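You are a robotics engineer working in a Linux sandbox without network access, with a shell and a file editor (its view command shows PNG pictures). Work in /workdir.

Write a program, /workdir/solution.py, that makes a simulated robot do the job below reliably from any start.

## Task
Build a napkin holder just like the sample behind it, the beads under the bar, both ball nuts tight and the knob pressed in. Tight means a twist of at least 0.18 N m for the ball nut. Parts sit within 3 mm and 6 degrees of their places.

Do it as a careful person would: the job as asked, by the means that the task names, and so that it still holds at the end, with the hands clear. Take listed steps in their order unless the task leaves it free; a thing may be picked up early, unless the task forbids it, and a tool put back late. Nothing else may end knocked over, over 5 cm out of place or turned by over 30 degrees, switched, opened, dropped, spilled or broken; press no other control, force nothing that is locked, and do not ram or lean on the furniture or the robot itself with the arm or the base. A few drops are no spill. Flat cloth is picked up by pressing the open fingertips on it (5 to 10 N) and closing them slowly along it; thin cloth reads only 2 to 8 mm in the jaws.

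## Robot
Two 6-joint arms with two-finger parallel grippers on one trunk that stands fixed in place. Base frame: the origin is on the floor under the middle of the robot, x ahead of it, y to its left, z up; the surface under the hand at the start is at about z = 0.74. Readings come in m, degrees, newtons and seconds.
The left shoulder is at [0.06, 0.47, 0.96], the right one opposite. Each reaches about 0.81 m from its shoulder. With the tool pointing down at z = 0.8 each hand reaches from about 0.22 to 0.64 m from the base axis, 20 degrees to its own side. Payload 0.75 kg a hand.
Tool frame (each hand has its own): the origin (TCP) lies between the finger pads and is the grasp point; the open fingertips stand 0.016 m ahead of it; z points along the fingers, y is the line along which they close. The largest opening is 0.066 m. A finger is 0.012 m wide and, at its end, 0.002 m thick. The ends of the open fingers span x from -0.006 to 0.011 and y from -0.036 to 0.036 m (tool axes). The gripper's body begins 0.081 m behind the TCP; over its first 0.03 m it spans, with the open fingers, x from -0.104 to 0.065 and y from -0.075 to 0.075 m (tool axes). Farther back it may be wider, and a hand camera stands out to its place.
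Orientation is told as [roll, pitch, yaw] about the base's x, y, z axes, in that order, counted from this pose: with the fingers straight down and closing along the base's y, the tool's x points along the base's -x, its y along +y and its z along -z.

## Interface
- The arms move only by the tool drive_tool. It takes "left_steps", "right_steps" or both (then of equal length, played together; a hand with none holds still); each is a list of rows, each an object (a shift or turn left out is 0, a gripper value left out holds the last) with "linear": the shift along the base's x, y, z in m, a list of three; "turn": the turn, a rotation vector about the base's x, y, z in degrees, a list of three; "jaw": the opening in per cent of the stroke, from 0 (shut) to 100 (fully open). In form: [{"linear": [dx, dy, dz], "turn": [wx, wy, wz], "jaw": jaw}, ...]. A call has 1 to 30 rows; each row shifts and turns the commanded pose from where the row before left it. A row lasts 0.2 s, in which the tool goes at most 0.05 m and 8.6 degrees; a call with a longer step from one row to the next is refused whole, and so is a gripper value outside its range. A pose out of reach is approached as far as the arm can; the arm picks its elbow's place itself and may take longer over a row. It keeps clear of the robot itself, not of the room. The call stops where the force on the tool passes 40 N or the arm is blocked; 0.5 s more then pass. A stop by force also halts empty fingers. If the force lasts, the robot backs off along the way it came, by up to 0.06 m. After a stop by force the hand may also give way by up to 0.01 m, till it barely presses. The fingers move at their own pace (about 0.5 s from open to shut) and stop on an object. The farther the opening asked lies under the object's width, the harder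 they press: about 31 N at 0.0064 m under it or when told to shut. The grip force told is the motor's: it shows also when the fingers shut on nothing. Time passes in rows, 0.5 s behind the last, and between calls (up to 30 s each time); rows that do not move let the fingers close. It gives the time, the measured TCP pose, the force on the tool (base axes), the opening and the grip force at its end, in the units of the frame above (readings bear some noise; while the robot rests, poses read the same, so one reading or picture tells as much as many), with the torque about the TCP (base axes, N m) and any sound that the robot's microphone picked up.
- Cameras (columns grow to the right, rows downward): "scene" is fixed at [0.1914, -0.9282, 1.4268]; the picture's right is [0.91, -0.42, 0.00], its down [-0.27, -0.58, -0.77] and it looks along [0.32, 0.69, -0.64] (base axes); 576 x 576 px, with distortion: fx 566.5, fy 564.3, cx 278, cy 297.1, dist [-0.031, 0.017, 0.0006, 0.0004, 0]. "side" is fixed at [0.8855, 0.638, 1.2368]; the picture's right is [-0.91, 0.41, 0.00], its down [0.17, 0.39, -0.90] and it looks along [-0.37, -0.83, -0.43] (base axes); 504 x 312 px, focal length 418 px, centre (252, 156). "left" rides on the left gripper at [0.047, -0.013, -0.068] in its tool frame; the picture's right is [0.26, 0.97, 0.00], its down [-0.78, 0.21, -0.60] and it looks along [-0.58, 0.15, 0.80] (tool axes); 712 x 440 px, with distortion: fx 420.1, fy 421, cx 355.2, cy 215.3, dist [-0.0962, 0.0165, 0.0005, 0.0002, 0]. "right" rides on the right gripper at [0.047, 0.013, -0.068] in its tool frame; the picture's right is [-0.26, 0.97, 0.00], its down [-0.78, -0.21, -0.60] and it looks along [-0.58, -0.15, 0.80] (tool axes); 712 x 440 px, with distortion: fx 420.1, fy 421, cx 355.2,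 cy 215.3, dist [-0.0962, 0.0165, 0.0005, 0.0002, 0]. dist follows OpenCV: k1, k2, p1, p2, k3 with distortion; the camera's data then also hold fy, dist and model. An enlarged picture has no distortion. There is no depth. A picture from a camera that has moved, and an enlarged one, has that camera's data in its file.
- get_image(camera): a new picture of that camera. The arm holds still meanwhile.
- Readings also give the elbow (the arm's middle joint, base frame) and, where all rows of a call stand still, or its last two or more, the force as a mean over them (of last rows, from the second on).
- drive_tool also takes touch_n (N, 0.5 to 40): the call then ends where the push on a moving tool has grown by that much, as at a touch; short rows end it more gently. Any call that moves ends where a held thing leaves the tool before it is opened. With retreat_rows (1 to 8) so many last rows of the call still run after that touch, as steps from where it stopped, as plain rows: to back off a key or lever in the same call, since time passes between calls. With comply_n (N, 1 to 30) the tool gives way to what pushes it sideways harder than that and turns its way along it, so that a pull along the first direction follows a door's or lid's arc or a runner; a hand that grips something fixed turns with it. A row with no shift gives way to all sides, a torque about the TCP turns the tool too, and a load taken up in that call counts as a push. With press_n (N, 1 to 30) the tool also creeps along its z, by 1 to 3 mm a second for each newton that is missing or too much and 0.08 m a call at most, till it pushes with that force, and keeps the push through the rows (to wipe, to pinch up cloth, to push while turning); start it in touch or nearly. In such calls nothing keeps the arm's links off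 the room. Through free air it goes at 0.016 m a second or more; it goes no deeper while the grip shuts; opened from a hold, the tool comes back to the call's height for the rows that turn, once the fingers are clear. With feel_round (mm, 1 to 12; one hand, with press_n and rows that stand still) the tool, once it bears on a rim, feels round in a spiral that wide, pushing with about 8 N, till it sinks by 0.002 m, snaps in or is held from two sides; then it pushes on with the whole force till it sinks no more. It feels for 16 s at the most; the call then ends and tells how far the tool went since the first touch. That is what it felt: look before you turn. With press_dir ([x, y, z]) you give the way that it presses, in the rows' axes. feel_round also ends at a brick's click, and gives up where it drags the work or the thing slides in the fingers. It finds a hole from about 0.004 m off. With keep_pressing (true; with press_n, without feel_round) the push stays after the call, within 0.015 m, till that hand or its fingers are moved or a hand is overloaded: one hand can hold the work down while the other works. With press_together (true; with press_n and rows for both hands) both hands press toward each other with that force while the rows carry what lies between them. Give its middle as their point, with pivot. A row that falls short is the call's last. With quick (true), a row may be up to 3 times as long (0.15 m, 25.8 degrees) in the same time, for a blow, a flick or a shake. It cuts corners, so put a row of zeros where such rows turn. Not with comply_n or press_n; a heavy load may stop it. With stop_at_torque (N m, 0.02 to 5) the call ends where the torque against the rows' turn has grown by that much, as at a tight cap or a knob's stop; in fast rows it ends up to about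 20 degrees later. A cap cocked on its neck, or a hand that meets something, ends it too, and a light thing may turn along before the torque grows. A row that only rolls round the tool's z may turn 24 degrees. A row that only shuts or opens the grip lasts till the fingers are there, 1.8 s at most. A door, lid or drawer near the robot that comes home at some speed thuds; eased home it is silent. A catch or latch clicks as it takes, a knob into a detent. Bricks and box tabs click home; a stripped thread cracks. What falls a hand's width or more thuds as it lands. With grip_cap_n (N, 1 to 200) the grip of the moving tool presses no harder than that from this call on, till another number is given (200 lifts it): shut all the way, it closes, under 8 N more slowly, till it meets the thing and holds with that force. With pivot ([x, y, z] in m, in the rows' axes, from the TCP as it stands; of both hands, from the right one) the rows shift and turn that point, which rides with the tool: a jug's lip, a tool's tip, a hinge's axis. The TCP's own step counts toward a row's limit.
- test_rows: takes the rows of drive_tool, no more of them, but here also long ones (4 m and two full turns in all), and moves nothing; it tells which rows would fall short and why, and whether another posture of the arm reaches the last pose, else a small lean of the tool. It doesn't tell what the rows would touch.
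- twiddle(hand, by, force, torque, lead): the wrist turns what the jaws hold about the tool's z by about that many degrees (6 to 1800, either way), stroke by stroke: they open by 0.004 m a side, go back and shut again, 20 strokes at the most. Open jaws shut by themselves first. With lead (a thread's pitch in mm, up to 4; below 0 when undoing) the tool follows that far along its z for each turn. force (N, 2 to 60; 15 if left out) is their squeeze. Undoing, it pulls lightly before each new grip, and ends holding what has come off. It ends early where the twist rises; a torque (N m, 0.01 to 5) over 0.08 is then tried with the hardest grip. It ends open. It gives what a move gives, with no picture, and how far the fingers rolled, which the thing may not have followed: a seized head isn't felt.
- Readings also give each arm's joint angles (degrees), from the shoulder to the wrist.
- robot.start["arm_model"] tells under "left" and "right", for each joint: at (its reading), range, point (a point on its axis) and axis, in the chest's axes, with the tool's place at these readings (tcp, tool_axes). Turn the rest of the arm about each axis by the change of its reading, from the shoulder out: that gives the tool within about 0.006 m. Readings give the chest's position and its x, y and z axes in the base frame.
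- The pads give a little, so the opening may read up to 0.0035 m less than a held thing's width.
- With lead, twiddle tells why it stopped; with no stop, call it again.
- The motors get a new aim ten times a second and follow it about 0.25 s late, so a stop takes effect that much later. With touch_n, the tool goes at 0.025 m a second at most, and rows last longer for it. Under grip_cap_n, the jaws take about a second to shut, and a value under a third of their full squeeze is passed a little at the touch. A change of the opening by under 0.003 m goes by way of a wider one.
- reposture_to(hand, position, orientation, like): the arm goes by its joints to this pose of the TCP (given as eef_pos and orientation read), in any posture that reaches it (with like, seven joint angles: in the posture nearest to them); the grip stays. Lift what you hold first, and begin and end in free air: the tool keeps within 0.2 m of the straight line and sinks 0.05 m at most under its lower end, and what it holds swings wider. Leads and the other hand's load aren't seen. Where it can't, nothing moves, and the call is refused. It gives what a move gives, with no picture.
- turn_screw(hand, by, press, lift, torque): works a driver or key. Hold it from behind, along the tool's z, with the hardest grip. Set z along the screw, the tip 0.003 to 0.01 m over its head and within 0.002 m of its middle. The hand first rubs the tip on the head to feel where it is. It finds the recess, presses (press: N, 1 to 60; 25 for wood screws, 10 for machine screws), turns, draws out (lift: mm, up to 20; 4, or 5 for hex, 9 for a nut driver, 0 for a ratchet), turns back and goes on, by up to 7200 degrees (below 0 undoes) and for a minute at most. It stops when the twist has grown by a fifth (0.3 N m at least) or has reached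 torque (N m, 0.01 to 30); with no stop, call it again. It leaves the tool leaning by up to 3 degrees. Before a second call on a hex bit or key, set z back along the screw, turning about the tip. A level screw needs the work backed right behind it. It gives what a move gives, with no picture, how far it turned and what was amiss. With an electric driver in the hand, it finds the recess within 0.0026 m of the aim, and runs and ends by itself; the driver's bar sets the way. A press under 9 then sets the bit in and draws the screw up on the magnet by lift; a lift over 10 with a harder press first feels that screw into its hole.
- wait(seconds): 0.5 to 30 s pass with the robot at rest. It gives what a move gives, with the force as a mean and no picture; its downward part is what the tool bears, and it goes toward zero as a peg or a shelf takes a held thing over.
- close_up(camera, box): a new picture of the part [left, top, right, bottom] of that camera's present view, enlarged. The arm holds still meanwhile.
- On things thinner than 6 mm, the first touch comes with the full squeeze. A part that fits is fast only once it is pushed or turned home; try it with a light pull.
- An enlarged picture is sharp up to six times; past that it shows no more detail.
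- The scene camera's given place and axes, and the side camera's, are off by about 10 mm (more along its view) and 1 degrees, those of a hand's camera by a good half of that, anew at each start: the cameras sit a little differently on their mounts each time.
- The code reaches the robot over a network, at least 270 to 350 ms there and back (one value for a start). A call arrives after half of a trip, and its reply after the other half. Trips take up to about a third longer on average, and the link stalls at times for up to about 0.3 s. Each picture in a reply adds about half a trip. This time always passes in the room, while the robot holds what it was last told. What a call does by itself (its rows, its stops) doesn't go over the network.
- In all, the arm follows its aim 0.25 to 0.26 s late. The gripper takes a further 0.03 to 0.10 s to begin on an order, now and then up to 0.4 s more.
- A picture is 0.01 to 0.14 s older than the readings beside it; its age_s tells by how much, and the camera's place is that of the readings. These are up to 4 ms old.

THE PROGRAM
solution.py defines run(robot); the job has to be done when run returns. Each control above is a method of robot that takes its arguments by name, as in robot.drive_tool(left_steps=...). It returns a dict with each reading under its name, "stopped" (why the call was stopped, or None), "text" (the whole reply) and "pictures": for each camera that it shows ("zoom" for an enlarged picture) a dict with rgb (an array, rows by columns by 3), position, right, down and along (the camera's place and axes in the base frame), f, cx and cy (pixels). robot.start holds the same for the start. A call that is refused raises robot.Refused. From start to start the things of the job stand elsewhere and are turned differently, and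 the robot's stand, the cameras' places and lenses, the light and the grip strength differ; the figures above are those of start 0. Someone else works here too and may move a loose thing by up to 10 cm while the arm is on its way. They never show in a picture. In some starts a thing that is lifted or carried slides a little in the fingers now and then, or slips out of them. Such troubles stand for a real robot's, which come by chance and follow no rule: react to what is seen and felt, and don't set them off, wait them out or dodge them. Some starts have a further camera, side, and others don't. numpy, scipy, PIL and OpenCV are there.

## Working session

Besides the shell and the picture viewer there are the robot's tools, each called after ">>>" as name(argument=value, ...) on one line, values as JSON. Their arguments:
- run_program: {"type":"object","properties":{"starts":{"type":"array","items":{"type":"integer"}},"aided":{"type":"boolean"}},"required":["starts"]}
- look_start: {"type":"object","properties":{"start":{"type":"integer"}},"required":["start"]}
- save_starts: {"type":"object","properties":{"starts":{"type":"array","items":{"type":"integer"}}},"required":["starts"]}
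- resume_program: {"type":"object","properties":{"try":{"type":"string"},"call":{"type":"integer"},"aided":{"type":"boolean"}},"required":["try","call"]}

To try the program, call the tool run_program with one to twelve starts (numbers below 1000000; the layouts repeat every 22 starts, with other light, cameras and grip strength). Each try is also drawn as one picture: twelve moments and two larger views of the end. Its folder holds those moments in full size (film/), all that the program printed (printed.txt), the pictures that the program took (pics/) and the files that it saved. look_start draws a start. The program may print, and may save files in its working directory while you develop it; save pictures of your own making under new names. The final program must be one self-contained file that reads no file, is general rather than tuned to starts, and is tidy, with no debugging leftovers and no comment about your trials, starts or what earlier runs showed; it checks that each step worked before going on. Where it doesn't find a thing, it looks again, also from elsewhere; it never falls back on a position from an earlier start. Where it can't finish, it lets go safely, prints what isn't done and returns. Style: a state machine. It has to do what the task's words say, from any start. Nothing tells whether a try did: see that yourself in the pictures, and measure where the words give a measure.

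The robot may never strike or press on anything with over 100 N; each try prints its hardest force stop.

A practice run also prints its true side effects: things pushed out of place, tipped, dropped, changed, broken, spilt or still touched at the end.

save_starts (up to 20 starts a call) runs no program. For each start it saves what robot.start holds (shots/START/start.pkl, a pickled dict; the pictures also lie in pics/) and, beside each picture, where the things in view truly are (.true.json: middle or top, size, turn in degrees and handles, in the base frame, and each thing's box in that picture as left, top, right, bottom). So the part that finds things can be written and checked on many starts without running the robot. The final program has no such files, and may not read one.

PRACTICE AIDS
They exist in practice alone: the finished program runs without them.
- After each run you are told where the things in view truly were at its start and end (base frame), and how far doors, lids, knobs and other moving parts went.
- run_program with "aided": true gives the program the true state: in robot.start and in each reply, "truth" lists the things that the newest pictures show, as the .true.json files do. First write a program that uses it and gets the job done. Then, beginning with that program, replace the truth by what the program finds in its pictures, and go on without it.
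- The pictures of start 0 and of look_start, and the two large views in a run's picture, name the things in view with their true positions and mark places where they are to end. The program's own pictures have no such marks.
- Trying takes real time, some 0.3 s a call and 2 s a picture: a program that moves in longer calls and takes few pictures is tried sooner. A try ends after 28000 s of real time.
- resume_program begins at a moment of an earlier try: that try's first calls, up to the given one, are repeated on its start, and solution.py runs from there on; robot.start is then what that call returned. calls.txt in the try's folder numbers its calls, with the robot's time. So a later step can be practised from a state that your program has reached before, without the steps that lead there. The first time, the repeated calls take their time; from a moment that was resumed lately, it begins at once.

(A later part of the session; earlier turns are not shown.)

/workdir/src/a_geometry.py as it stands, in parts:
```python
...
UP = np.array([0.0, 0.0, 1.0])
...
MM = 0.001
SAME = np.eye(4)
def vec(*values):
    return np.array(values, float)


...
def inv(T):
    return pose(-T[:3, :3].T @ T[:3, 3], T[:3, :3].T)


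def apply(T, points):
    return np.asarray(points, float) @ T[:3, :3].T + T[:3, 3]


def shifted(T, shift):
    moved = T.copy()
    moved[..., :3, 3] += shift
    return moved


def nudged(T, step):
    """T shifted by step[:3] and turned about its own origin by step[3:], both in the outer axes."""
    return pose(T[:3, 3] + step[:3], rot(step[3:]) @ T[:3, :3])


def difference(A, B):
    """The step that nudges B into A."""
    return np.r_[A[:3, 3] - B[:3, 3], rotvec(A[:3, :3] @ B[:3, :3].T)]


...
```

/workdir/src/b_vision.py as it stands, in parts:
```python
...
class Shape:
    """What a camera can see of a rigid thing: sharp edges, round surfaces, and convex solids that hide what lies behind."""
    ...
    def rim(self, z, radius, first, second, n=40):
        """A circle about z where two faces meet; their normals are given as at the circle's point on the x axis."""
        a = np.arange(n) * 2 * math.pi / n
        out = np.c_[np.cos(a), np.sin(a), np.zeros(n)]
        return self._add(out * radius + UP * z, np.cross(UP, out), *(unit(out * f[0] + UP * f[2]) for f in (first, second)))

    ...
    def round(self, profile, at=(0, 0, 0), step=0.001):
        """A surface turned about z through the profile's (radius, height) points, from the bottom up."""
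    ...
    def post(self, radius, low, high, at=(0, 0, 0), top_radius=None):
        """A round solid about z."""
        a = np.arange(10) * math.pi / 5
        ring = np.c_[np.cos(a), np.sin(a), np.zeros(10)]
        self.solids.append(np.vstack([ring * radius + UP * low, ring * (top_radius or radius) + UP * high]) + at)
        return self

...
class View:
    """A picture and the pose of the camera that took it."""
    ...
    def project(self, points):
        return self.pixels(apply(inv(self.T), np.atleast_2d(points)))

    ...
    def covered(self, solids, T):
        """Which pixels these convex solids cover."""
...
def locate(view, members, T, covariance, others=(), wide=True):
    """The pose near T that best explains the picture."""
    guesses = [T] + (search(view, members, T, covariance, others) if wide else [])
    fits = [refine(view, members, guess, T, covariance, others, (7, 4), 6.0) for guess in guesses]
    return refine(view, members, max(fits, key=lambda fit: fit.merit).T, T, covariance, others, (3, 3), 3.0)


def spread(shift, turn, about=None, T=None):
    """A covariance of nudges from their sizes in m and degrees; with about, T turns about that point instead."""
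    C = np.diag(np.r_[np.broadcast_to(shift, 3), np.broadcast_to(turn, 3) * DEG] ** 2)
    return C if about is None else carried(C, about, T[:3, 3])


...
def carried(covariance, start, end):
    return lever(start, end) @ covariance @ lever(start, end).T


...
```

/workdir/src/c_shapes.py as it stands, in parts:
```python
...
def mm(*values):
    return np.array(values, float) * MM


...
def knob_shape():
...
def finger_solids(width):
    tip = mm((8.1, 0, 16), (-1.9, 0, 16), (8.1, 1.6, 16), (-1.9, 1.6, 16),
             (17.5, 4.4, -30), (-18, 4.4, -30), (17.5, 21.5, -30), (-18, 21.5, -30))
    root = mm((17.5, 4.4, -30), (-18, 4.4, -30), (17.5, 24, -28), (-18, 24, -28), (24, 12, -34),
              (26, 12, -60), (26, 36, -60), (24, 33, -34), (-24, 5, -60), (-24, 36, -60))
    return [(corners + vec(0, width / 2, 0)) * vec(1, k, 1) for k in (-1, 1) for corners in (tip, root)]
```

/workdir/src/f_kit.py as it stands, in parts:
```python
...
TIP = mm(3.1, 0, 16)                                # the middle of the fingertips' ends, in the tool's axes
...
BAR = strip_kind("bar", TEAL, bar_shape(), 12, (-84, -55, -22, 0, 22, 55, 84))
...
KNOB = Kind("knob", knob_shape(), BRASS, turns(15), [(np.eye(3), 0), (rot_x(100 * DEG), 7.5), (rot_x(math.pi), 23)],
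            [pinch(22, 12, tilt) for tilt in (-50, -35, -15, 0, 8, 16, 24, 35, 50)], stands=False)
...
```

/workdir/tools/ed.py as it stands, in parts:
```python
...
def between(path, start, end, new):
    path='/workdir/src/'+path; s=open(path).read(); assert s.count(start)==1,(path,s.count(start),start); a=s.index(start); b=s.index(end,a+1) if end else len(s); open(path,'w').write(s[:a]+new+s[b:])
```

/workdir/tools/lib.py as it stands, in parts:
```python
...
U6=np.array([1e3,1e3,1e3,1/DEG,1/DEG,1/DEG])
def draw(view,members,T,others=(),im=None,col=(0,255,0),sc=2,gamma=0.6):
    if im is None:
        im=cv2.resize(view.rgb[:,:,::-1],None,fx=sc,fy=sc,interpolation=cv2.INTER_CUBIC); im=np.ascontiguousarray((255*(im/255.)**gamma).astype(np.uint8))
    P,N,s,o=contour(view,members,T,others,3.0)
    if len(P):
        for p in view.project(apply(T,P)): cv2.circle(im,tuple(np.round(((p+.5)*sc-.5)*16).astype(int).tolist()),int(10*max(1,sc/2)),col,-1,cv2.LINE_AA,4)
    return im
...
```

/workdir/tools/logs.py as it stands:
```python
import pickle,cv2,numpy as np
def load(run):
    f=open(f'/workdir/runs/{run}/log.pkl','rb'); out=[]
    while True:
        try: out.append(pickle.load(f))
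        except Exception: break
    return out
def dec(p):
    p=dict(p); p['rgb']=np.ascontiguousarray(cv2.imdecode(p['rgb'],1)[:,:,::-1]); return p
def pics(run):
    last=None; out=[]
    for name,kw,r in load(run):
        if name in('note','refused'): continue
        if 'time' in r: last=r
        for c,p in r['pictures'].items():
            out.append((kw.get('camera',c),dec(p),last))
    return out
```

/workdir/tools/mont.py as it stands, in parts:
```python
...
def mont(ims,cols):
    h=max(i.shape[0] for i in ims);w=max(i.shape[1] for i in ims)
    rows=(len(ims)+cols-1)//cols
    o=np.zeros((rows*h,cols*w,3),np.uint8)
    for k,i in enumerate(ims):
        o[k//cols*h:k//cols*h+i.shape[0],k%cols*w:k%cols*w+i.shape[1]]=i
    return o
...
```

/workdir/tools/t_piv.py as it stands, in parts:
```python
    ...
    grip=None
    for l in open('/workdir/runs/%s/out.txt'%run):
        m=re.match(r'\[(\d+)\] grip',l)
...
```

View /workdir/view/out.png

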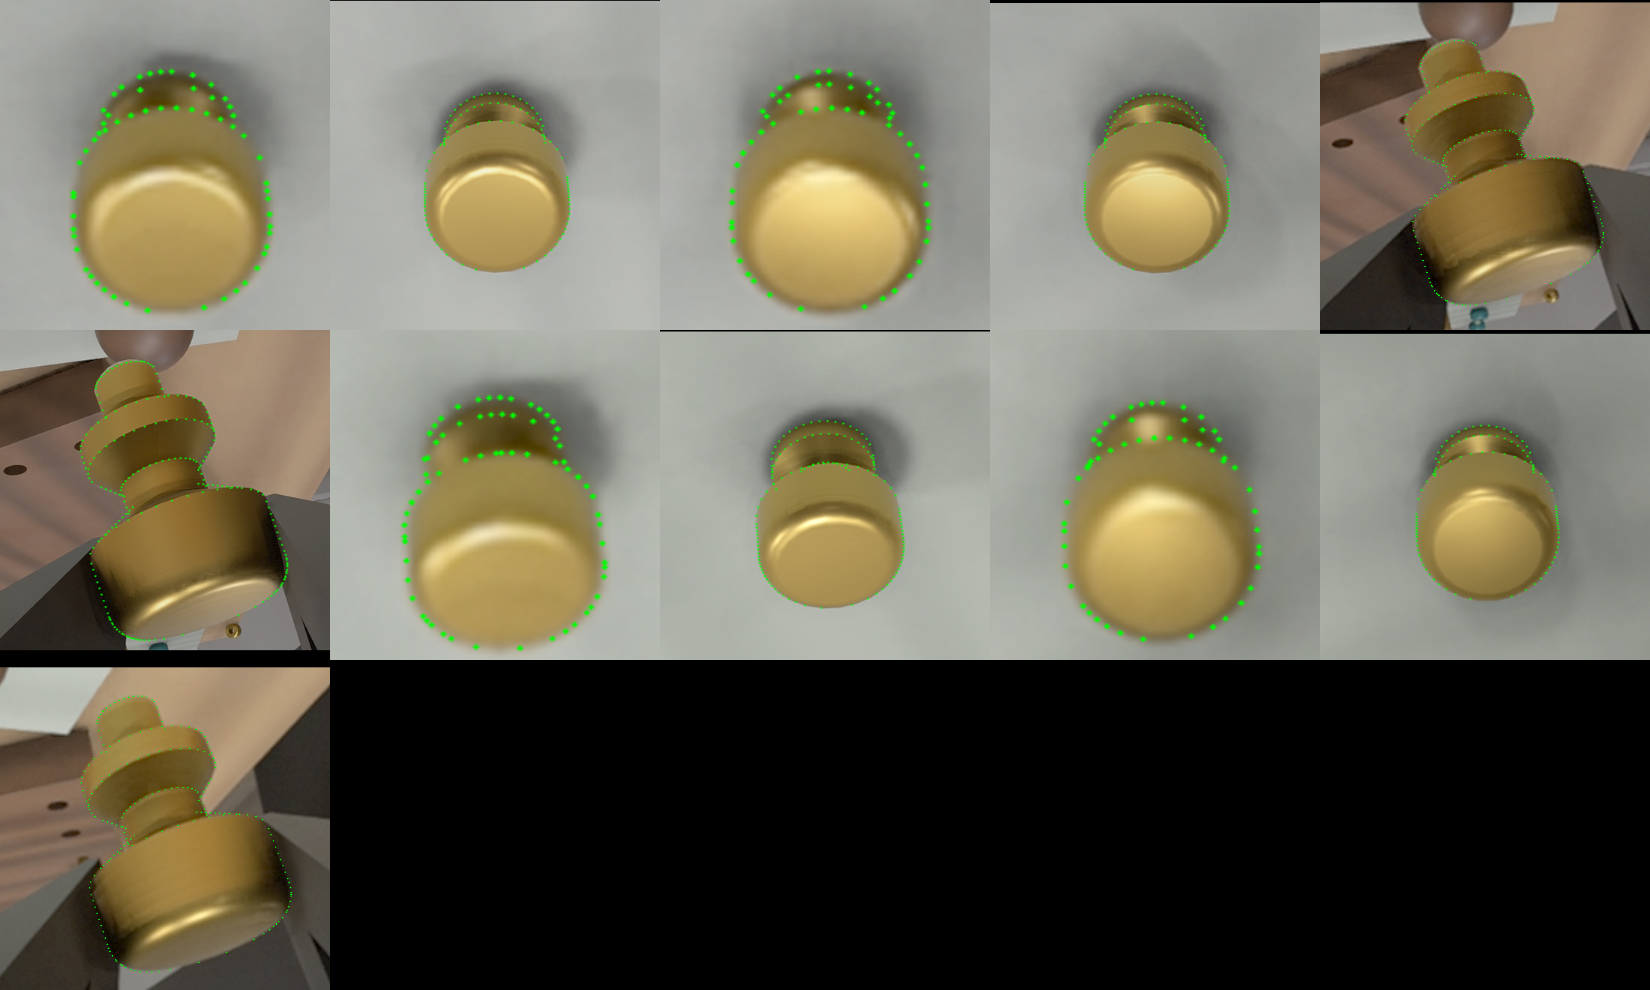

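```bash
cd /workdir; grep -H "hold knob\|inspect knob\|refind knob" runs/0{1,2}*/out.txt | grep -v 023_ | cut -c1-190; sed -n 175,486p src/b_vision.py | grep -n "^def \|^class \|    def " 
```

```text
runs/019_start13/out.txt:[1150] refind knob 0.77 0.79/77 [-3.44 -0.93 -0.11  0.9   2.06  0.05]
runs/019_start13/out.txt:[1157] hold knob [(0.73, 59), (0.79, 59)] [-1.71 -0.54  0.17  0.69 -7.42  0.04]
runs/019_start13/out.txt:[1159] hold knob [(0.81, 57)] [-0.13 -0.01  0.14  0.17 -0.58  0.02]
runs/019_start13/out.txt:[1167] inspect knob 0.78 0.80/57 [-0.04 -0.6  -4.24  1.24  0.01 -0.  ]
runs/019_start16/out.txt:[1468] refind knob 0.77 0.82/74 [-5.54  1.7  -0.14  1.    2.08  0.04]
runs/019_start16/out.txt:[1475] hold knob [(0.79, 58), (0.78, 56)] [-0.66 -0.06  0.61  0.37 -3.4   0.02]
runs/019_start16/out.txt:[1477] hold knob [(0.8, 56), (0.82, 58)] [ 0.09 -0.11  0.08  0.16  0.15  0.  ]
runs/019_start16/out.txt:[1488] hold knob [(0.8, 52), (0.79, 54)] [-0.21 -0.24  0.21  0.71 -0.66  0.04]
runs/019_start16/out.txt:[1499] hold knob [(0.85, 54)] [-0.34 -0.34  0.25  0.95 -1.65  0.08]
runs/019_start16/out.txt:[1508] hold knob [(0.82, 52)] [ 0.24 -0.46  0.05  0.48 -1.37  0.02]
runs/019_start16/out.txt:[1514] hold knob [(0.83, 51)] [-0.21  0.01 -0.03 -0.28 -0.95 -0.05]
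runs/019_start16/out.txt:[1526] hold knob [(0.79, 52), (0.79, 51)] [ 0.12  0.09  0.11 -0.16 -0.09 -0.02]
runs/019_start16/out.txt:[1535] hold knob [(0.77, 50), (0.78, 52)] [ 0.27  0.06  0.07 -0.38  0.44 -0.05]
runs/019_start16/out.txt:[1544] hold knob [(0.72, 54), (0.95, 43)] [-2.79 -0.64  6.33 -0.4  -5.84 -0.26]
runs/019_start16/out.txt:[1553] inspect knob 0.20 0.22/48 [-0.51 -0.35 -3.33  0.69 -0.88  0.  ]
runs/019_start16/out.txt:[1556] inspect knob 0.31 0.39/54 [ -0.46  -0.53 -11.78   1.02  -0.64   0.  ]
runs/019_start16/out.txt:[1558] inspect knob 0.30 0.30/74 [ 0.36 -0.02  0.12  0.4   0.34 -0.  ]
runs/019_start16/out.txt:[1560] inspect knob 0.28 0.28/73 [ 0.06  0.2  -1.07 -0.42  0.02 -0.  ]
runs/020_start6/out.txt:[795] refind knob 0.55 0.62/62 [-5.53 -3.8  -0.19  0.51 -3.53  0.05]
runs/020_start6/out.txt:[803] hold knob [(0.81, 59)] [-1.39 -0.34  0.19 -0.17 -5.62 -0.02]
runs/020_start6/out.txt:[805] hold knob [(0.81, 58)] [-0.33  0.09 -0.14 -0.45 -1.15 -0.05]
runs/020_start6/out.txt:[813] hold knob [(0.83, 59)] [ 0.14  0.05 -0.07 -0.03  0.39 -0.01]
runs/020_start6/out.txt:[824] hold knob [(0.85, 59)] [ 0.04  0.03 -0.14  0.01 -0.03  0.  ]
runs/020_start6/out.txt:[833] hold knob [(0.77, 57), (0.78, 56)] [0.84 0.39 0.55 0.55 1.93 0.01]
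runs/020_start6/out.txt:[844] hold knob [(0.75, 56), (0.76, 56)] [-0.82 -0.57 -0.04  1.28 -2.14  0.14]
runs/020_start6/out.txt:[850] hold knob [(0.76, 55), (0.77, 55)] [-0.14 -0.27 -0.03  0.98 -0.46  0.12]
runs/020_start6/out.txt:[857] hold knob [(0.78, 54), (0.78, 55)] [-0.05 -0.27  0.02  0.83  0.03  0.11]
runs/020_start6/out.txt:[866] hold knob [(0.76, 55), (0.76, 55)] [ 0.04 -0.12 -0.02  0.36  0.07  0.05]
runs/020_start6/out.txt:[874] hold knob [(0.77, 54), (0.77, 54)] [ 0.   -0.06 -0.14  0.21 -0.41  0.03]
runs/020_start6/out.txt:[883] hold knob [(0.78, 53), (0.77, 53)] [ 0.   -0.04 -0.15  0.28 -0.24  0.03]
runs/024_start4/out.txt:[36] refind knob 0.91 0.91/68 [-0.3   0.75 -0.04 -0.01 -0.38  0.  ]
runs/024_start4/out.txt:[39] refind knob 0.91 0.91/68 [0.15 0.46 0.01 0.42 0.6  0.01]
runs/024_start4/out.txt:[42] refind knob 0.89 0.90/45 [-0.75  0.64 -0.1  -2.47  1.52  0.03]
runs/024_start4/out.txt:[50] hold knob [(0.53, 88), (0.48, 87), (0.42, 84)] [-0.19 -1.84  0.49  2.11  0.43 -2.64]
runs/024_start7/out.txt:[37] refind knob 0.94 0.94/75 [-0.27  0.45 -0.08 -0.82 -1.1   0.01]
runs/024_start7/out.txt:[40] refind knob 0.90 0.90/66 [-0.22  0.78  0.    0.84  0.4   0.02]
runs/024_start7/out.txt:[43] refind knob 0.84 0.85/41 [-0.54  0.44 -0.31 -2.13 -1.46 -0.07]
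runs/024_start7/out.txt:[51] hold knob [(0.53, 89), (0.55, 77), (0.56, 90)] [-1.   -1.41  2.08  1.07 -1.34 -1.47]
runs/024_start7/out.txt:[55] refind knob 0.70 0.76/89 [ 0.06 -0.82  0.98 -2.92 -2.81  2.94]
runs/024_start7/out.txt:[58] refind knob 0.04 0.10/72 [-0.84  1.59  0.03 -0.24 -0.    0.08]
runs/024_start7/out.txt:[61] refind knob 0.05 0.25/110 [ 5.84  0.03  0.15 -1.89 -1.13  1.35]
runs/024_start7/out.txt:[78] refind knob 0.52 0.54/66 [ 3.52  2.12  0.14 -1.93  0.37 -0.02]
runs/024_start7/out.txt:[81] refind knob 0.55 0.57/58 [ 0.95 -1.53 -0.14  2.01  0.42 -0.03]
runs/024_start7/out.txt:[84] refind knob 0.57 0.59/40 [-1.37 -2.72 -0.3  -0.85 -1.02 -0.09]
4:    def project(self, points):
7:    def rays(self, pixels):
12:    def on_level(self, pixels, z):
16:    def shows(self, pixels, border=3):
22:    def sample(self, pixels):
29:    def edge_maps(self, step):
35:    def hues(self):
43:    def tinted(self, tint):
49:    def covered(self, solids, T):
62:def contrast(change, level):
69:def edge_maps(image, step):
86:class Fit:
89:    def __init__(self, T, information, support, count, cost, pull=np.zeros(6), pixels=()):
93:    def measurement(self):
99:    def merit(self):
103:def contour(view, members, T, others=(), spacing=4.0, whole=False):
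129:def edge_candidates(view, pixels, normals, signs, reach):
147:def pixel_rates(view, T, points, normals):
157:def refine(view, members, T, prior, covariance, others=(), reaches=(9, 5, 3), spacing=4.0):
187:def search(view, members, T, covariance, others=(), most=3, step=3):
232:def locate(view, members, T, covariance, others=(), wide=True):
239:def spread(shift, turn, about=None, T=None):
245:def lever(start, end):
252:def carried(covariance, start, end):
256:def overhead(views, low, high, grain):
281:def sweep(view, members, poses, gate, most, step=2, block=128):
```

```bash
cd /workdir; sed -n 176,486p src/b_vision.py
```

```text
        return xy * self.f + self.centre

    def project(self, points):
        return self.pixels(apply(inv(self.T), np.atleast_2d(points)))

    def rays(self, pixels):
        K = np.array([[self.f[0], 0, self.centre[0]], [0, self.f[1], self.centre[1]], [0, 0, 1]])
        xy = cv2.undistortPoints(np.asarray(pixels, float).reshape(-1, 1, 2), K, self.dist)[:, 0]
        return unit(np.c_[xy, np.ones(len(xy))]) @ self.T[:3, :3].T

    def on_level(self, pixels, z):
        rays = self.rays(pixels)
        return self.T[:3, 3] + rays * ((z - self.T[2, 3]) / rays[:, 2])[:, None]

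    def shows(self, pixels, border=3):
        inside = ((pixels >= border) & (pixels < (self.width - border - 1, self.height - border - 1))).all(1)
        u, v = np.round(pixels[inside]).astype(int).T
        inside[inside] = ~self.blind[v, u]
        return inside

    def sample(self, pixels):
        grid = np.asarray(pixels, np.float32)
        flat = grid.ndim == 2
        grid = grid[:, None] if flat else grid
        values = cv2.remap(self.smooth, grid[..., 0], grid[..., 1], cv2.INTER_LINEAR, borderMode=cv2.BORDER_REPLICATE)
        return values[:, 0] if flat else values

    def edge_maps(self, step):
        """How surely an edge of each of eight directions lies near each place, on a grid of step pixels."""
        if step not in self._maps:
            self._maps[step] = edge_maps(self.smooth, step)
        return self._maps[step]

    def hues(self):
        """For each pixel the logarithms of its brightness over the picture's, of red over green and of green over blue."""
        if self._hues is None:
            red, green, blue = np.log(self.smooth + 4).transpose(2, 0, 1)
            light = (red + green + blue) / 3
            self._hues = np.dstack([light - np.median(light[::5, ::5][~self.blind[::5, ::5]]), red - green, green - blue])
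        return self._hues

    def tinted(self, tint):
        """Which pixels have hues between one of the tint's pairs of lower and upper bounds."""
        if tint not in self._maps:
            self._maps[tint] = np.any([cv2.inRange(self.hues(), *bounds) for bounds in zip(tint[::2], tint[1::2])], 0) & ~self.blind
        return self._maps[tint]

    def covered(self, solids, T):
        """Which pixels these convex solids cover."""
        mask = np.zeros(self.blind.shape, np.uint8)
        for corners in solids:
            local = apply(inv(self.T) @ T, corners)
            if local[:, 2].min() < 0.05:
                local = np.vstack([(local + share * (local[:, None] - local)).reshape(-1, 3) for share in (0, 0.25, 0.5)])
            local = local[local[:, 2] > 0.008]
            if len(local):
                cv2.fillConvexPoly(mask, cv2.convexHull(np.clip(self.pixels(local), -9999, 9999).round().astype(np.int32)), 1)
        return mask > 0


def contrast(change, level):
    """The strength of a colour change relative to the brightness around it; a change of hue counts the more."""
    relative = change / (level + 14)
    grey = relative.mean(-1)
    return np.sqrt(grey ** 2 + 2.0 * ((relative - grey[..., None]) ** 2).sum(-1)), grey


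def edge_maps(image, step):
    level = cv2.blur(image, (7, 7))
    gx, gy = (cv2.Sobel(image, cv2.CV_32F, i, 1 - i, scale=1 / 8) / (level + 14) for i in (1, 0))
    gx, gy = (np.dstack([g.mean(2), 1.4 * (g - g.mean(2, keepdims=True))]) for g in (gx, gy))
    xx, yy, xy = (gx * gx).sum(2), (gy * gy).sum(2), (gx * gy).sum(2)
    strength = np.sqrt(xx + yy)
    strength = np.maximum(strength - cv2.blur(strength, (9, 9)), 0)
    strength = strength ** 2 / (strength ** 2 + 0.02 ** 2)
    direction = np.arctan2(2 * xy, xx - yy)
    maps = []
    for k in range(8):
        layer = strength * np.maximum(np.cos(direction - k * math.pi / 4), 0) ** 2
        layer = cv2.dilate(layer.astype(np.float32), np.ones((step | 1, step | 1), np.uint8))
        maps.append(cv2.GaussianBlur(layer, (0, 0), 0.5 * step)[::step, ::step])
    return np.array(maps)


class Fit:
    """The result of matching shapes to a picture."""

    def __init__(self, T, information, support, count, cost, pull=np.zeros(6), pixels=()):
        self.T, self.information, self.support, self.count, self.cost = T, information, support, count, cost
        self.pull, self.pixels, self.worth = pull, pixels, 0.0

    def measurement(self):
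        """The pose that the picture alone tells, and its covariance."""
        covariance = np.linalg.inv(self.information + np.linalg.inv(spread(0.05, 30)))
        return nudged(self.T, covariance @ self.pull), covariance / TRUST

    @property
    def merit(self):
        return (self.support - 0.35) * self.count - self.cost


def contour(view, members, T, others=(), spacing=4.0, whole=False):
    """The visible contour of members (shape, pose within T): points in T's axes, pixel normals, darker sides, owners."""
    to_camera = inv(view.T) @ T
    eye = inv(to_camera)[:3, 3]
    rows = []
    for owner, (shape, M) in enumerate(members):
        P, N, sign = shape.outline(apply(inv(M), eye))
        rows.append(np.c_[apply(M, P), N @ M[:3, :3].T, sign, np.full(len(P), owner)])
    rows = np.vstack(rows)
    local = apply(to_camera, rows[:, :3])
    pixels = view.pixels(local)
    keep = (local[:, 2] > 0.02) & (whole or view.shows(pixels))
    rows, local, pixels = rows[keep], local[keep], pixels[keep]
    normals = unit((rows[:, 3:6] @ to_camera[:3, :3].T)[:, :2])
    cell = np.c_[pixels // spacing, np.arctan2(normals[:, 1], normals[:, 0]) // 0.8] @ vec(1e6, 1e2, 1)
    keep = np.sort(np.unique(cell, return_index=True)[1])
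    rows, normals = rows[keep], normals[keep]
    hidden = np.zeros(len(rows), bool)
    for shape, M in members:
        hidden |= shape.hides(apply(inv(M), eye), apply(inv(M), rows[:, :3]), -0.0003)
    for shape, M, margin in others:
        back = inv(M) @ T
        hidden |= shape.hides(apply(back, eye), apply(back, rows[:, :3]), margin)
    return rows[~hidden, :3], normals[~hidden], rows[~hidden, 6], rows[~hidden, 7].astype(int)


def edge_candidates(view, pixels, normals, signs, reach):
    """Offsets along each normal at which the picture has an edge, and how much each is to be believed."""
    offsets = np.arange(-reach - 4, reach + 5, dtype=np.float32)
    line = pixels[:, None] + normals[:, None] * offsets[None, :, None]
    along = np.c_[-normals[:, 1], normals[:, 0]][:, None] * 0.9
    ahead, behind = view.sample(line + along), view.sample(line - along)
    colours = (view.sample(line) + ahead + behind) / 3
    level = cv2.blur(colours, (7, 1))[:, 1:-1]
    strength, grey = contrast((colours[:, 2:] - colours[:, :-2]) / 2, level)
    sideways = contrast((ahead - behind)[:, 1:-1] / 1.8, level)[0]
    left, mid, right = strength[:, 2:-4], strength[:, 3:-3], strength[:, 4:-2]
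    sharp = np.maximum(mid - np.minimum(strength[:, :-6], strength[:, 6:]), 0)
    belief = sharp ** 2 / (sharp ** 2 + 0.018 ** 2) * (0.6 + 0.4 * np.tanh(sharp / 0.1))
    belief *= (mid >= left) & (mid > right) & (grey[:, 3:-3] * signs[:, None] >= 0) & (sideways[:, 3:-3] < 0.8 * mid)
    belief *= view.shows(line[:, 4:-4].reshape(-1, 2), 1).reshape(belief.shape)
    return offsets[4:-4] + 0.5 * (left - right) / np.minimum(left - 2 * mid + right, -1e-9) * (belief > 0), belief


def pixel_rates(view, T, points, normals):
    """How far each point moves along its pixel normal as T is nudged."""
    world = apply(T, points)
    local = apply(inv(view.T), world)
    pixels = view.pixels(local)
    rate = np.stack([((view.pixels(local + axis * 1e-5) - pixels) * normals).sum(1) / 1e-5 for axis in np.eye(3)], 1)
    rate = rate @ view.T[:3, :3].T
    return pixels, np.c_[rate, np.cross(world - T[:3, 3], rate)]


def refine(view, members, T, prior, covariance, others=(), reaches=(9, 5, 3), spacing=4.0):
    """Slide the members' pose from T onto the picture's edges, held by a prior pose with that covariance.

    Blur makes dark things look thin and pale ones fat, so a swelling of the whole outline is fitted along with the pose."""
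    precision = block_diag(np.linalg.inv(covariance), 1 / 0.6 ** 2)
    result = Fit(T, np.zeros((6, 6)), 0.0, 0, 0.0)
    for reach in reaches:
        points, normals, signs, _ = contour(view, members, T, others, spacing)
        if len(points) < 6:
            return result
        pixels, J = pixel_rates(view, T, points, normals)
        offsets, belief = edge_candidates(view, pixels, normals, signs, reach)
        J, away, step = np.c_[J, np.ones(len(J))], np.r_[difference(T, prior), 0], np.zeros(7)
        for width in np.geomspace(reach * 0.6, max(0.8, reach * 0.22), 6):
            miss = offsets - (J @ step)[:, None]
            like = belief * np.exp(-0.5 * (miss / width) ** 2)
            total = like.sum(1)
            weight = total / (total + 0.15) / (width ** 2 + 0.5)
            information = (J * weight[:, None]).T @ J
            pull = J.T @ (weight * (like * miss).sum(1) / (total + 1e-9))
            step += np.linalg.solve(information + precision, pull - precision @ (away + step))
        T = nudged(T, step[:6])
        close = (belief * np.exp(-0.5 * ((offsets - (J @ step)[:, None]) / 1.2) ** 2)).max(1)
        away = np.r_[difference(T, prior), step[6]]
        information -= np.outer(information[6], information[6]) / (information[6, 6] + precision[6, 6])
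        result = Fit(T, information[:6, :6], float(np.minimum(close / 0.6, 1).mean()), len(points),
                     0.5 * away @ precision @ away, (precision @ away)[:6], pixels)
    return result


def search(view, members, T, covariance, others=(), most=3, step=3):
    """Poses near T at which the members' contour, shifted, turned and scaled as a whole, lies on the picture's edges."""
    points, normals, _, _ = contour(view, members, T, others, 7.0)
    if len(points) < 6:
        return []
    pick = np.linspace(0, len(points) - 1, min(len(points), 160)).astype(int)
    points, normals = points[pick], normals[pick]
    pixels, Ju = pixel_rates(view, T, points, vec(1, 0))
    Jv = pixel_rates(view, T, points, vec(0, 1))[1]
    J = np.stack([Ju, Jv], 1)
    mean = J.mean(0)
    root = np.linalg.cholesky(covariance)
    _, spread, modes = np.linalg.svd((J - mean).reshape(-1, 6) @ root / math.sqrt(len(points)), full_matrices=False)
    shift_covariance = mean @ covariance @ mean.T + np.eye(2)
    span = np.minimum(np.ceil(3 * np.sqrt(np.diag(shift_covariance)) / step).astype(int), 40)
    maps = np.pad(view.edge_maps(step), ((0, 0), (90, 90), (90, 90)))
    layer = np.round(np.arctan2(normals[:, 1], normals[:, 0]) / (math.pi / 8)).astype(int) % 8
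    windows = np.lib.stride_tricks.sliding_window_view(maps, (2 * span[1] + 1, 2 * span[0] + 1), (1, 2))
    shifts = np.stack(np.meshgrid(np.arange(-span[0], span[0] + 1), np.arange(-span[1], span[1] + 1)), -1) * step
    penalty = 0.004 * np.einsum("...i,ij,...j", shifts, np.linalg.inv(shift_covariance), shifts)
    counts = [min(int(2.2 * s / (1.1 * step) + 0.5), limit) for s, limit in zip(spread, (4, 3, 1))]
    found = []
    for amounts in itertools.product(*(np.linspace(-2.2, 2.2, 2 * n + 1) if n else [0.0] for n in counts)):
        bend = root @ (modes[:3].T @ amounts)
        moved = pixels + (J - mean) @ bend
        u, v = np.clip(np.round(moved / step).astype(int) + 90 - span, 0, np.array(windows.shape[2:0:-1]) - 1).T
        score = windows[layer, v, u].mean(0) - penalty - 0.004 * np.dot(amounts, amounts)
        best = np.unravel_index(score.argmax(), score.shape)
        found.append((score[best], moved + shifts[best]))
    poses, taken = [], []
    for _, moved in sorted(found, key=lambda item: -item[0]):
        if all(np.abs(moved - other).mean() > 1.5 * step for other in taken):
            taken.append(moved)
            guess = T
            for _ in range(2):
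                now = view.project(apply(guess, points))
                A = J.reshape(-1, 6) / 4
                guess = nudged(guess, np.linalg.solve(A.T @ A + np.linalg.inv(covariance), A.T @ (moved - now).ravel() / 4
                                                      - np.linalg.solve(covariance, difference(guess, T))))
            poses.append(guess)
            if len(poses) == most:
                break
    return poses


def locate(view, members, T, covariance, others=(), wide=True):
    """The pose near T that best explains the picture."""
    guesses = [T] + (search(view, members, T, covariance, others) if wide else [])
    fits = [refine(view, members, guess, T, covariance, others, (7, 4), 6.0) for guess in guesses]
    return refine(view, members, max(fits, key=lambda fit: fit.merit).T, T, covariance, others, (3, 3), 3.0)


def spread(shift, turn, about=None, T=None):
    """A covariance of nudges from their sizes in m and degrees; with about, T turns about that point instead."""
    C = np.diag(np.r_[np.broadcast_to(shift, 3), np.broadcast_to(turn, 3) * DEG] ** 2)
    return C if about is None else carried(C, about, T[:3, 3])


def lever(start, end):
    """Maps a nudge about the point start to the same motion as a nudge about the point end."""
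    A = np.eye(6)
    A[:3, 3:] = np.cross(np.eye(3), end - start).T
    return A


def carried(covariance, start, end):
    return lever(start, end) @ covariance @ lever(start, end).T


def overhead(views, low, high, grain):
    """Pictures from one eye, the later over the earlier, redrawn as one that looks straight down between two corners."""
    eye, level = views[0].T[:3, 3], (low[2] + high[2]) / 2
    rows, columns = np.ceil((high - low)[:2] / grain / 8).astype(int)
    x, y = np.meshgrid(*(high[i] - (np.arange(n) * 8 + 3.5) * grain for i, n in enumerate((rows, columns))), indexing="ij")
    rgb, seen = np.zeros((rows * 8, columns * 8, 3), np.uint8), np.zeros((rows * 8, columns * 8), bool)
    for view in views:
        grid = view.project(np.c_[x.ravel(), y.ravel(), np.full(x.size, level)]).reshape(rows, columns, 2)
        grid = cv2.resize(np.clip(grid, -9999, 9999).astype(np.float32), None, fx=8, fy=8, interpolation=cv2.INTER_LINEAR)
        clear = np.pad(~view.blind[2:-2, 2:-2], 2).astype(np.uint8)
        clear = cv2.remap(clear, grid, None, cv2.INTER_NEAREST) > 0
        if seen.any() and not clear.any():
            continue
        drawn = cv2.remap(view.rgb, grid, None, cv2.INTER_LINEAR, borderMode=cv2.BORDER_REPLICATE)
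        both = (clear & seen)[::4, ::4]
        if both.any():
            drawn = cv2.convertScaleAbs(drawn, alpha=float(np.median((rgb[::4, ::4, 1][both] + 0.5) / (drawn[::4, ::4, 1][both] + 0.5))))
        np.copyto(rgb, drawn, where=(clear if seen.any() else ~seen)[..., None])
        seen |= clear
    flat = View({"rgb": rgb, "f": (eye[2] - level) / grain, "cx": (high[1] - eye[1]) / grain, "cy": (high[0] - eye[0]) / grain,
                 "position": eye, "right": (0, -1, 0), "down": (-1, 0, 0), "along": -UP})
    flat.blind = ~seen
    return flat


def sweep(view, members, poses, gate, most, step=2, block=128):
    """Slide the members, in each of the poses, over an overhead view; the best places as (score, pixel, index of the pose)."""
    gate = gate[::step, ::step]
    score, which = np.zeros(gate.shape, np.float32), np.zeros(gate.shape, int)
    border, maps = 130, None
    for top, left in itertools.product(range(0, gate.shape[0], block), range(0, gate.shape[1], block)):
        v, u = np.nonzero(gate[top:top + block, left:left + block])
        if not len(v):
            continue
        if maps is None:
            maps = np.pad((view.edge_maps(step) * 255).astype(np.uint8), ((0, 0), (border, border), (border, border)))
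        v0, v1, u0, u1 = top + v.min(), top + v.max() + 1, left + u.min(), left + u.max() + 1
        middle = vec(u0 + u1, v0 + v1) * step / 2
        for index, T in enumerate(poses):
            T = pose(view.on_level(middle, T[2, 3])[0], T[:3, :3])
            points, normals, _, _ = contour(view, members, T, (), 1.5 * step, whole=True)
            pick = np.linspace(0, len(points) - 1, min(len(points), 140)).astype(int)
            cells = np.clip(np.round((view.project(apply(T, points[pick])) - middle) / step), -border, border).astype(int) + border
            layers = np.round(np.arctan2(normals[pick, 1], normals[pick, 0]) / (math.pi / 8)).astype(int) % 8
            total = np.zeros((v1 - v0, u1 - u0), np.uint16)
            for layer, (du, dv) in zip(layers, cells):
                total += maps[layer, v0 + dv:v1 + dv, u0 + du:u1 + du]
            total = total / (255.0 * len(pick))
            better = total > score[v0:v1, u0:u1]
            score[v0:v1, u0:u1][better], which[v0:v1, u0:u1][better] = total[better], index
    score *= gate
    found = []
    while len(found) < most and score.max() > 0.15:
        v, u = np.unravel_index(score.argmax(), score.shape)
        found.append((float(score[v, u]), vec(u, v) * step, which[v, u]))
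        cv2.circle(score, (int(u), int(v)), 5, 0, -1)
    return found
```

```bash
cd /workdir/tools; python3 - <<'EOF'
from ed import *
between('c_shapes','def knob_shape():','def finger_edges','''def knob_shape():
    crown = [(7.9 + 3 * math.cos(a), 20 + 3 * math.sin(a)) for a in np.linspace(0, 1.4, 36)]
    shape = Shape().round(mm((2.8, -8), (3.8, -7), (3.8, 0))).round(mm((8, 0), (8, 3), (5, 6), (5, 10), (10.9, 13), *crown))
    outward = vec(1, 0, 0)
    shape.rim(0, 8 * MM, -UP, outward).rim(13 * MM, 10.9 * MM, vec(1, 0, -2), outward).rim(-7 * MM, 3.8 * MM, vec(1, 0, -1), outward)
    return shape.post(10.9 * MM, 13 * MM, 21.5 * MM).post(8 * MM, 0, 3 * MM).post(4.5 * MM, -8 * MM, 13 * MM)


''') if False else None
EOF
cat ed.py
```

```text
def sub(path, old, new):
    path='/workdir/src/'+path; s=open(path).read(); assert s.count(old)==1, (path, s.count(old), old); open(path,'w').write(s.replace(old,new))
def between(path, start, end, new):
    path='/workdir/src/'+path; s=open(path).read(); assert s.count(start)==1,(path,s.count(start),start); a=s.index(start); b=s.index(end,a+1) if end else len(s); open(path,'w').write(s[:a]+new+s[b:])
```

```bash
cd /workdir/tools; python3 - <<'EOF'
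from ed import *
between('c_shapes.py','def knob_shape():','def finger_edges','''def knob_shape():
    crown = [(7.9 + 3 * math.cos(a), 20 + 3 * math.sin(a)) for a in np.linspace(0, 1.4, 36)]
    shape = Shape().round(mm((2.8, -8), (3.8, -7), (3.8, 0))).round(mm((8, 0), (8, 3), (5, 6), (5, 10), (10.9, 13), *crown))
    outward = vec(1, 0, 0)
    shape.rim(0, 8 * MM, -UP, outward).rim(13 * MM, 10.9 * MM, vec(1, 0, -2), outward)
    shape.rim(-7 * MM, 3.8 * MM, vec(1, 0, -1), outward)
    return shape.post(10.9 * MM, 13 * MM, 21.5 * MM).post(8 * MM, 0, 3 * MM).post(4.5 * MM, -8 * MM, 13 * MM)


''')
EOF
cat > t_knob2.py <<'EOF'
from lib import *
import re
ims=[]
for run,call in (('019_start13',1157),('019_start16',1475),('020_start6',803),('024_start4',50),('024_start7',51),('019_start13',1167)):
    line=[l for l in open('/workdir/runs/%s/out.txt'%run) if l.startswith('[%d] hold knob'%call) or l.startswith('[%d] inspect knob'%call)][0]
    d=np.array(line[line.rindex('[')+1:line.rindex(']')].split(),float)/U6
    n=0; cur=None
    for name,kw,r in load(run):
        if name not in('note','refused','start'):
            n+=1
            if n==call: cur=dict(v=View(dec(list(r['pictures'].values())[0])))
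            if n>call: break
        elif name=='note' and cur:
            if kw=='view': cur['v'].T=r[1]; cur['tool']=r[2]; cur['w']=r[3]
            if kw=='part': cur['T']=r[1]
    v,tool=cur['v'],cur['tool']
    v.blind=cv2.dilate(v.covered(finger_solids(cur['w']),tool).astype(np.uint8),np.ones((7,7),np.uint8))>0
    mem=[(KNOB.shape,SAME)]
    if 'hold' in line:
        prior=tool@nudged(inv(tool)@cur['T'],-d); pad=apply(tool,TIP-mm(0,0,3)); axes=np.kron(np.eye(2),tool[:3,:3])
        for shift,turn in ((0.001,0.8),(0.004,3.6),(0.002,0.3)):
            doubt=carried(axes@spread((shift,0.0004,shift),(0.7,turn,0.7))@axes.T,pad,prior[:3,3])
            f=locate(v,mem,prior,doubt,(),shift>0.002)
            print(run,shift,turn,'%.2f/%d'%(f.support,f.count),difference(inv(tool)@f.T,inv(tool)@prior)*U6,'old',d*U6)
    else:
        prior=nudged(cur['T'],-d)
        f=locate(v,mem,prior,spread((0.0005,0.0005,0.003),(1,1,.7)),[(BAR.shape,shifted(prior,-UP*0.006),0.0)])
        print(run,'inspect','%.2f/%d'%(f.support,f.count),difference(f.T,prior)*U6)
    im=draw(v,mem,f.T,sc=2); draw(v,mem,prior,im=im,sc=2,col=(0,0,255)); u=(v.project(apply(f.T,mm(0,0,8)))[0]*2).astype(int); h=220
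    im=cv2.copyMakeBorder(im,h,h,h,h,0)[u[1]:u[1]+2*h,u[0]:u[0]+2*h]; ims.append(im)
cv2.imwrite('/workdir/view/out.png',mont(ims,3))
EOF
python3 t_knob2.py
```

```text
019_start13 0.001 0.8 0.65/44 [ 0.5  -0.35  0.5   0.16 -0.14  0.  ] old [-1.71 -0.54  0.17  0.69 -7.42  0.04]
019_start13 0.004 3.6 0.93/34 [ -2.33  -0.34  -0.18   0.1  -10.97  -0.01] old [-1.71 -0.54  0.17  0.69 -7.42  0.04]
019_start13 0.002 0.3 0.66/43 [ 0.42 -0.36  0.71  0.15 -0.04  0.  ] old [-1.71 -0.54  0.17  0.69 -7.42  0.04]
019_start16 0.001 0.8 0.74/41 [ 0.54 -0.04  0.69 -0.05 -0.18  0.  ] old [-0.66 -0.06  0.61  0.37 -3.4   0.02]
019_start16 0.004 3.6 0.90/35 [-1.33 -0.14  1.16  0.32 -5.9   0.03] old [-0.66 -0.06  0.61  0.37 -3.4   0.02]
019_start16 0.002 0.3 0.74/41 [ 0.5  -0.07  0.84 -0.02 -0.04 -0.  ] old [-0.66 -0.06  0.61  0.37 -3.4   0.02]Traceback (most recent call last):
  File "/workdir/tools/t_knob2.py", line 16, in <module>
    v,tool=cur['v'],cur['tool']
           ~~~^^^^^
TypeError: 'NoneType' object is not subscriptable
```

View /workdir/view/out.png

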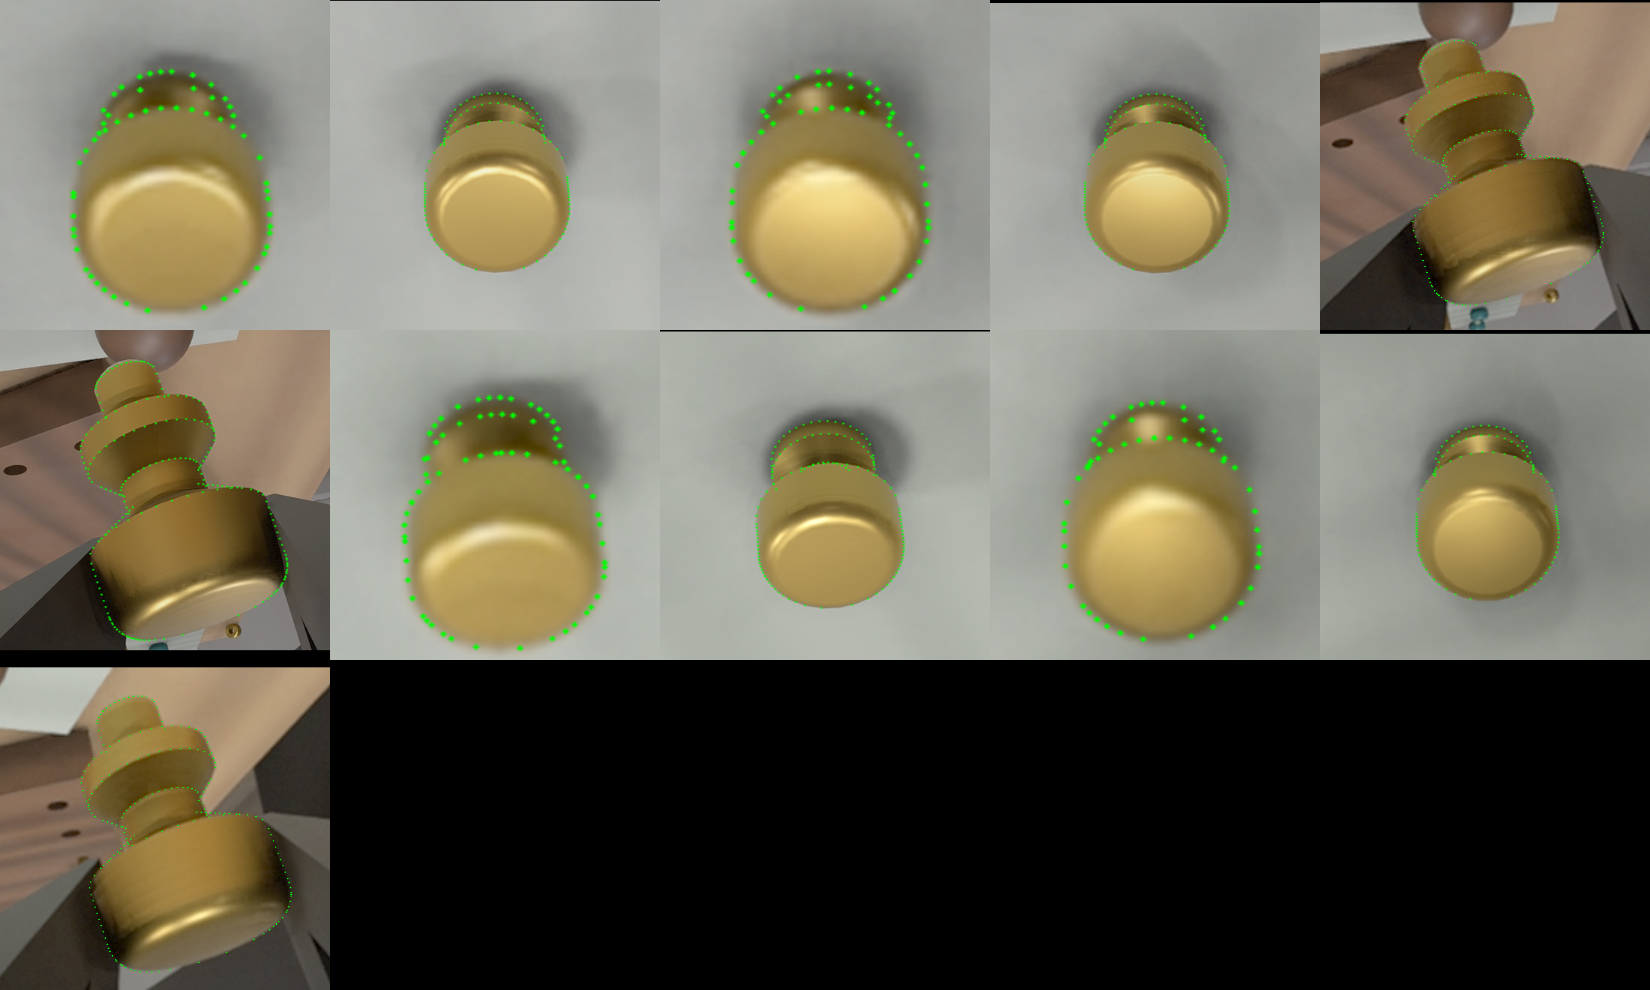

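```bash
cd /workdir/tools; sed -i "s/('020_start6',803),//; s/(0.001,0.8),(0.004,3.6),(0.002,0.3)/(0.001,0.8),(0.001,2.0),(0.004,6)/" t_knob2.py; python3 t_knob2.py
```

```text
019_start13 0.001 0.8 0.65/44 [ 0.5  -0.35  0.5   0.16 -0.14  0.  ] old [-1.71 -0.54  0.17  0.69 -7.42  0.04]
019_start13 0.001 2.0 0.79/46 [-1.51 -1.26 -0.07  0.21 -6.11 -0.08] old [-1.71 -0.54  0.17  0.69 -7.42  0.04]
019_start13 0.004 6 0.93/34 [ -2.34  -0.33  -0.35   0.11 -11.4   -0.05] old [-1.71 -0.54  0.17  0.69 -7.42  0.04]
019_start16 0.001 0.8 0.74/41 [ 0.54 -0.04  0.69 -0.05 -0.18  0.  ] old [-0.66 -0.06  0.61  0.37 -3.4   0.02]
019_start16 0.001 2.0 0.87/38 [-1.05 -0.11  0.81  0.38 -5.46  0.03] old [-0.66 -0.06  0.61  0.37 -3.4   0.02]
019_start16 0.004 6 0.86/43 [-1.91 -0.92  4.74  0.23  2.03 -0.02] old [-0.66 -0.06  0.61  0.37 -3.4   0.02]
024_start4 0.001 0.8 0.42/92 [ 0.01 -1.14 -0.99  0.67 -0.16 -0.93] old [-0.19 -1.84  0.49  2.11  0.43 -2.64]
024_start4 0.001 2.0 0.45/98 [-0.47 -1.41 -0.03  1.27 -2.23 -1.61] old [-0.19 -1.84  0.49  2.11  0.43 -2.64]
024_start4 0.004 6 0.57/92 [-0.4  -1.74 -0.74  1.95 -3.29 -2.28] old [-0.19 -1.84  0.49  2.11  0.43 -2.64]
024_start7 0.001 0.8 0.53/93 [-0.36 -1.31 -2.07  1.54 -0.17 -1.98] old [-1.   -1.41  2.08  1.07 -1.34 -1.47]
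024_start7 0.001 2.0 0.62/93 [-0.75 -1.41 -1.19  1.34 -3.77 -1.67] old [-1.   -1.41  2.08  1.07 -1.34 -1.47]
024_start7 0.004 6 0.62/89 [-0.7  -1.38 -1.52  1.37 -6.35 -1.59] old [-1.   -1.41  2.08  1.07 -1.34 -1.47]
019_start13 inspect 0.97/36 [-0.97 -0.27 -3.33  0.61 -1.02 -0.  ]
```

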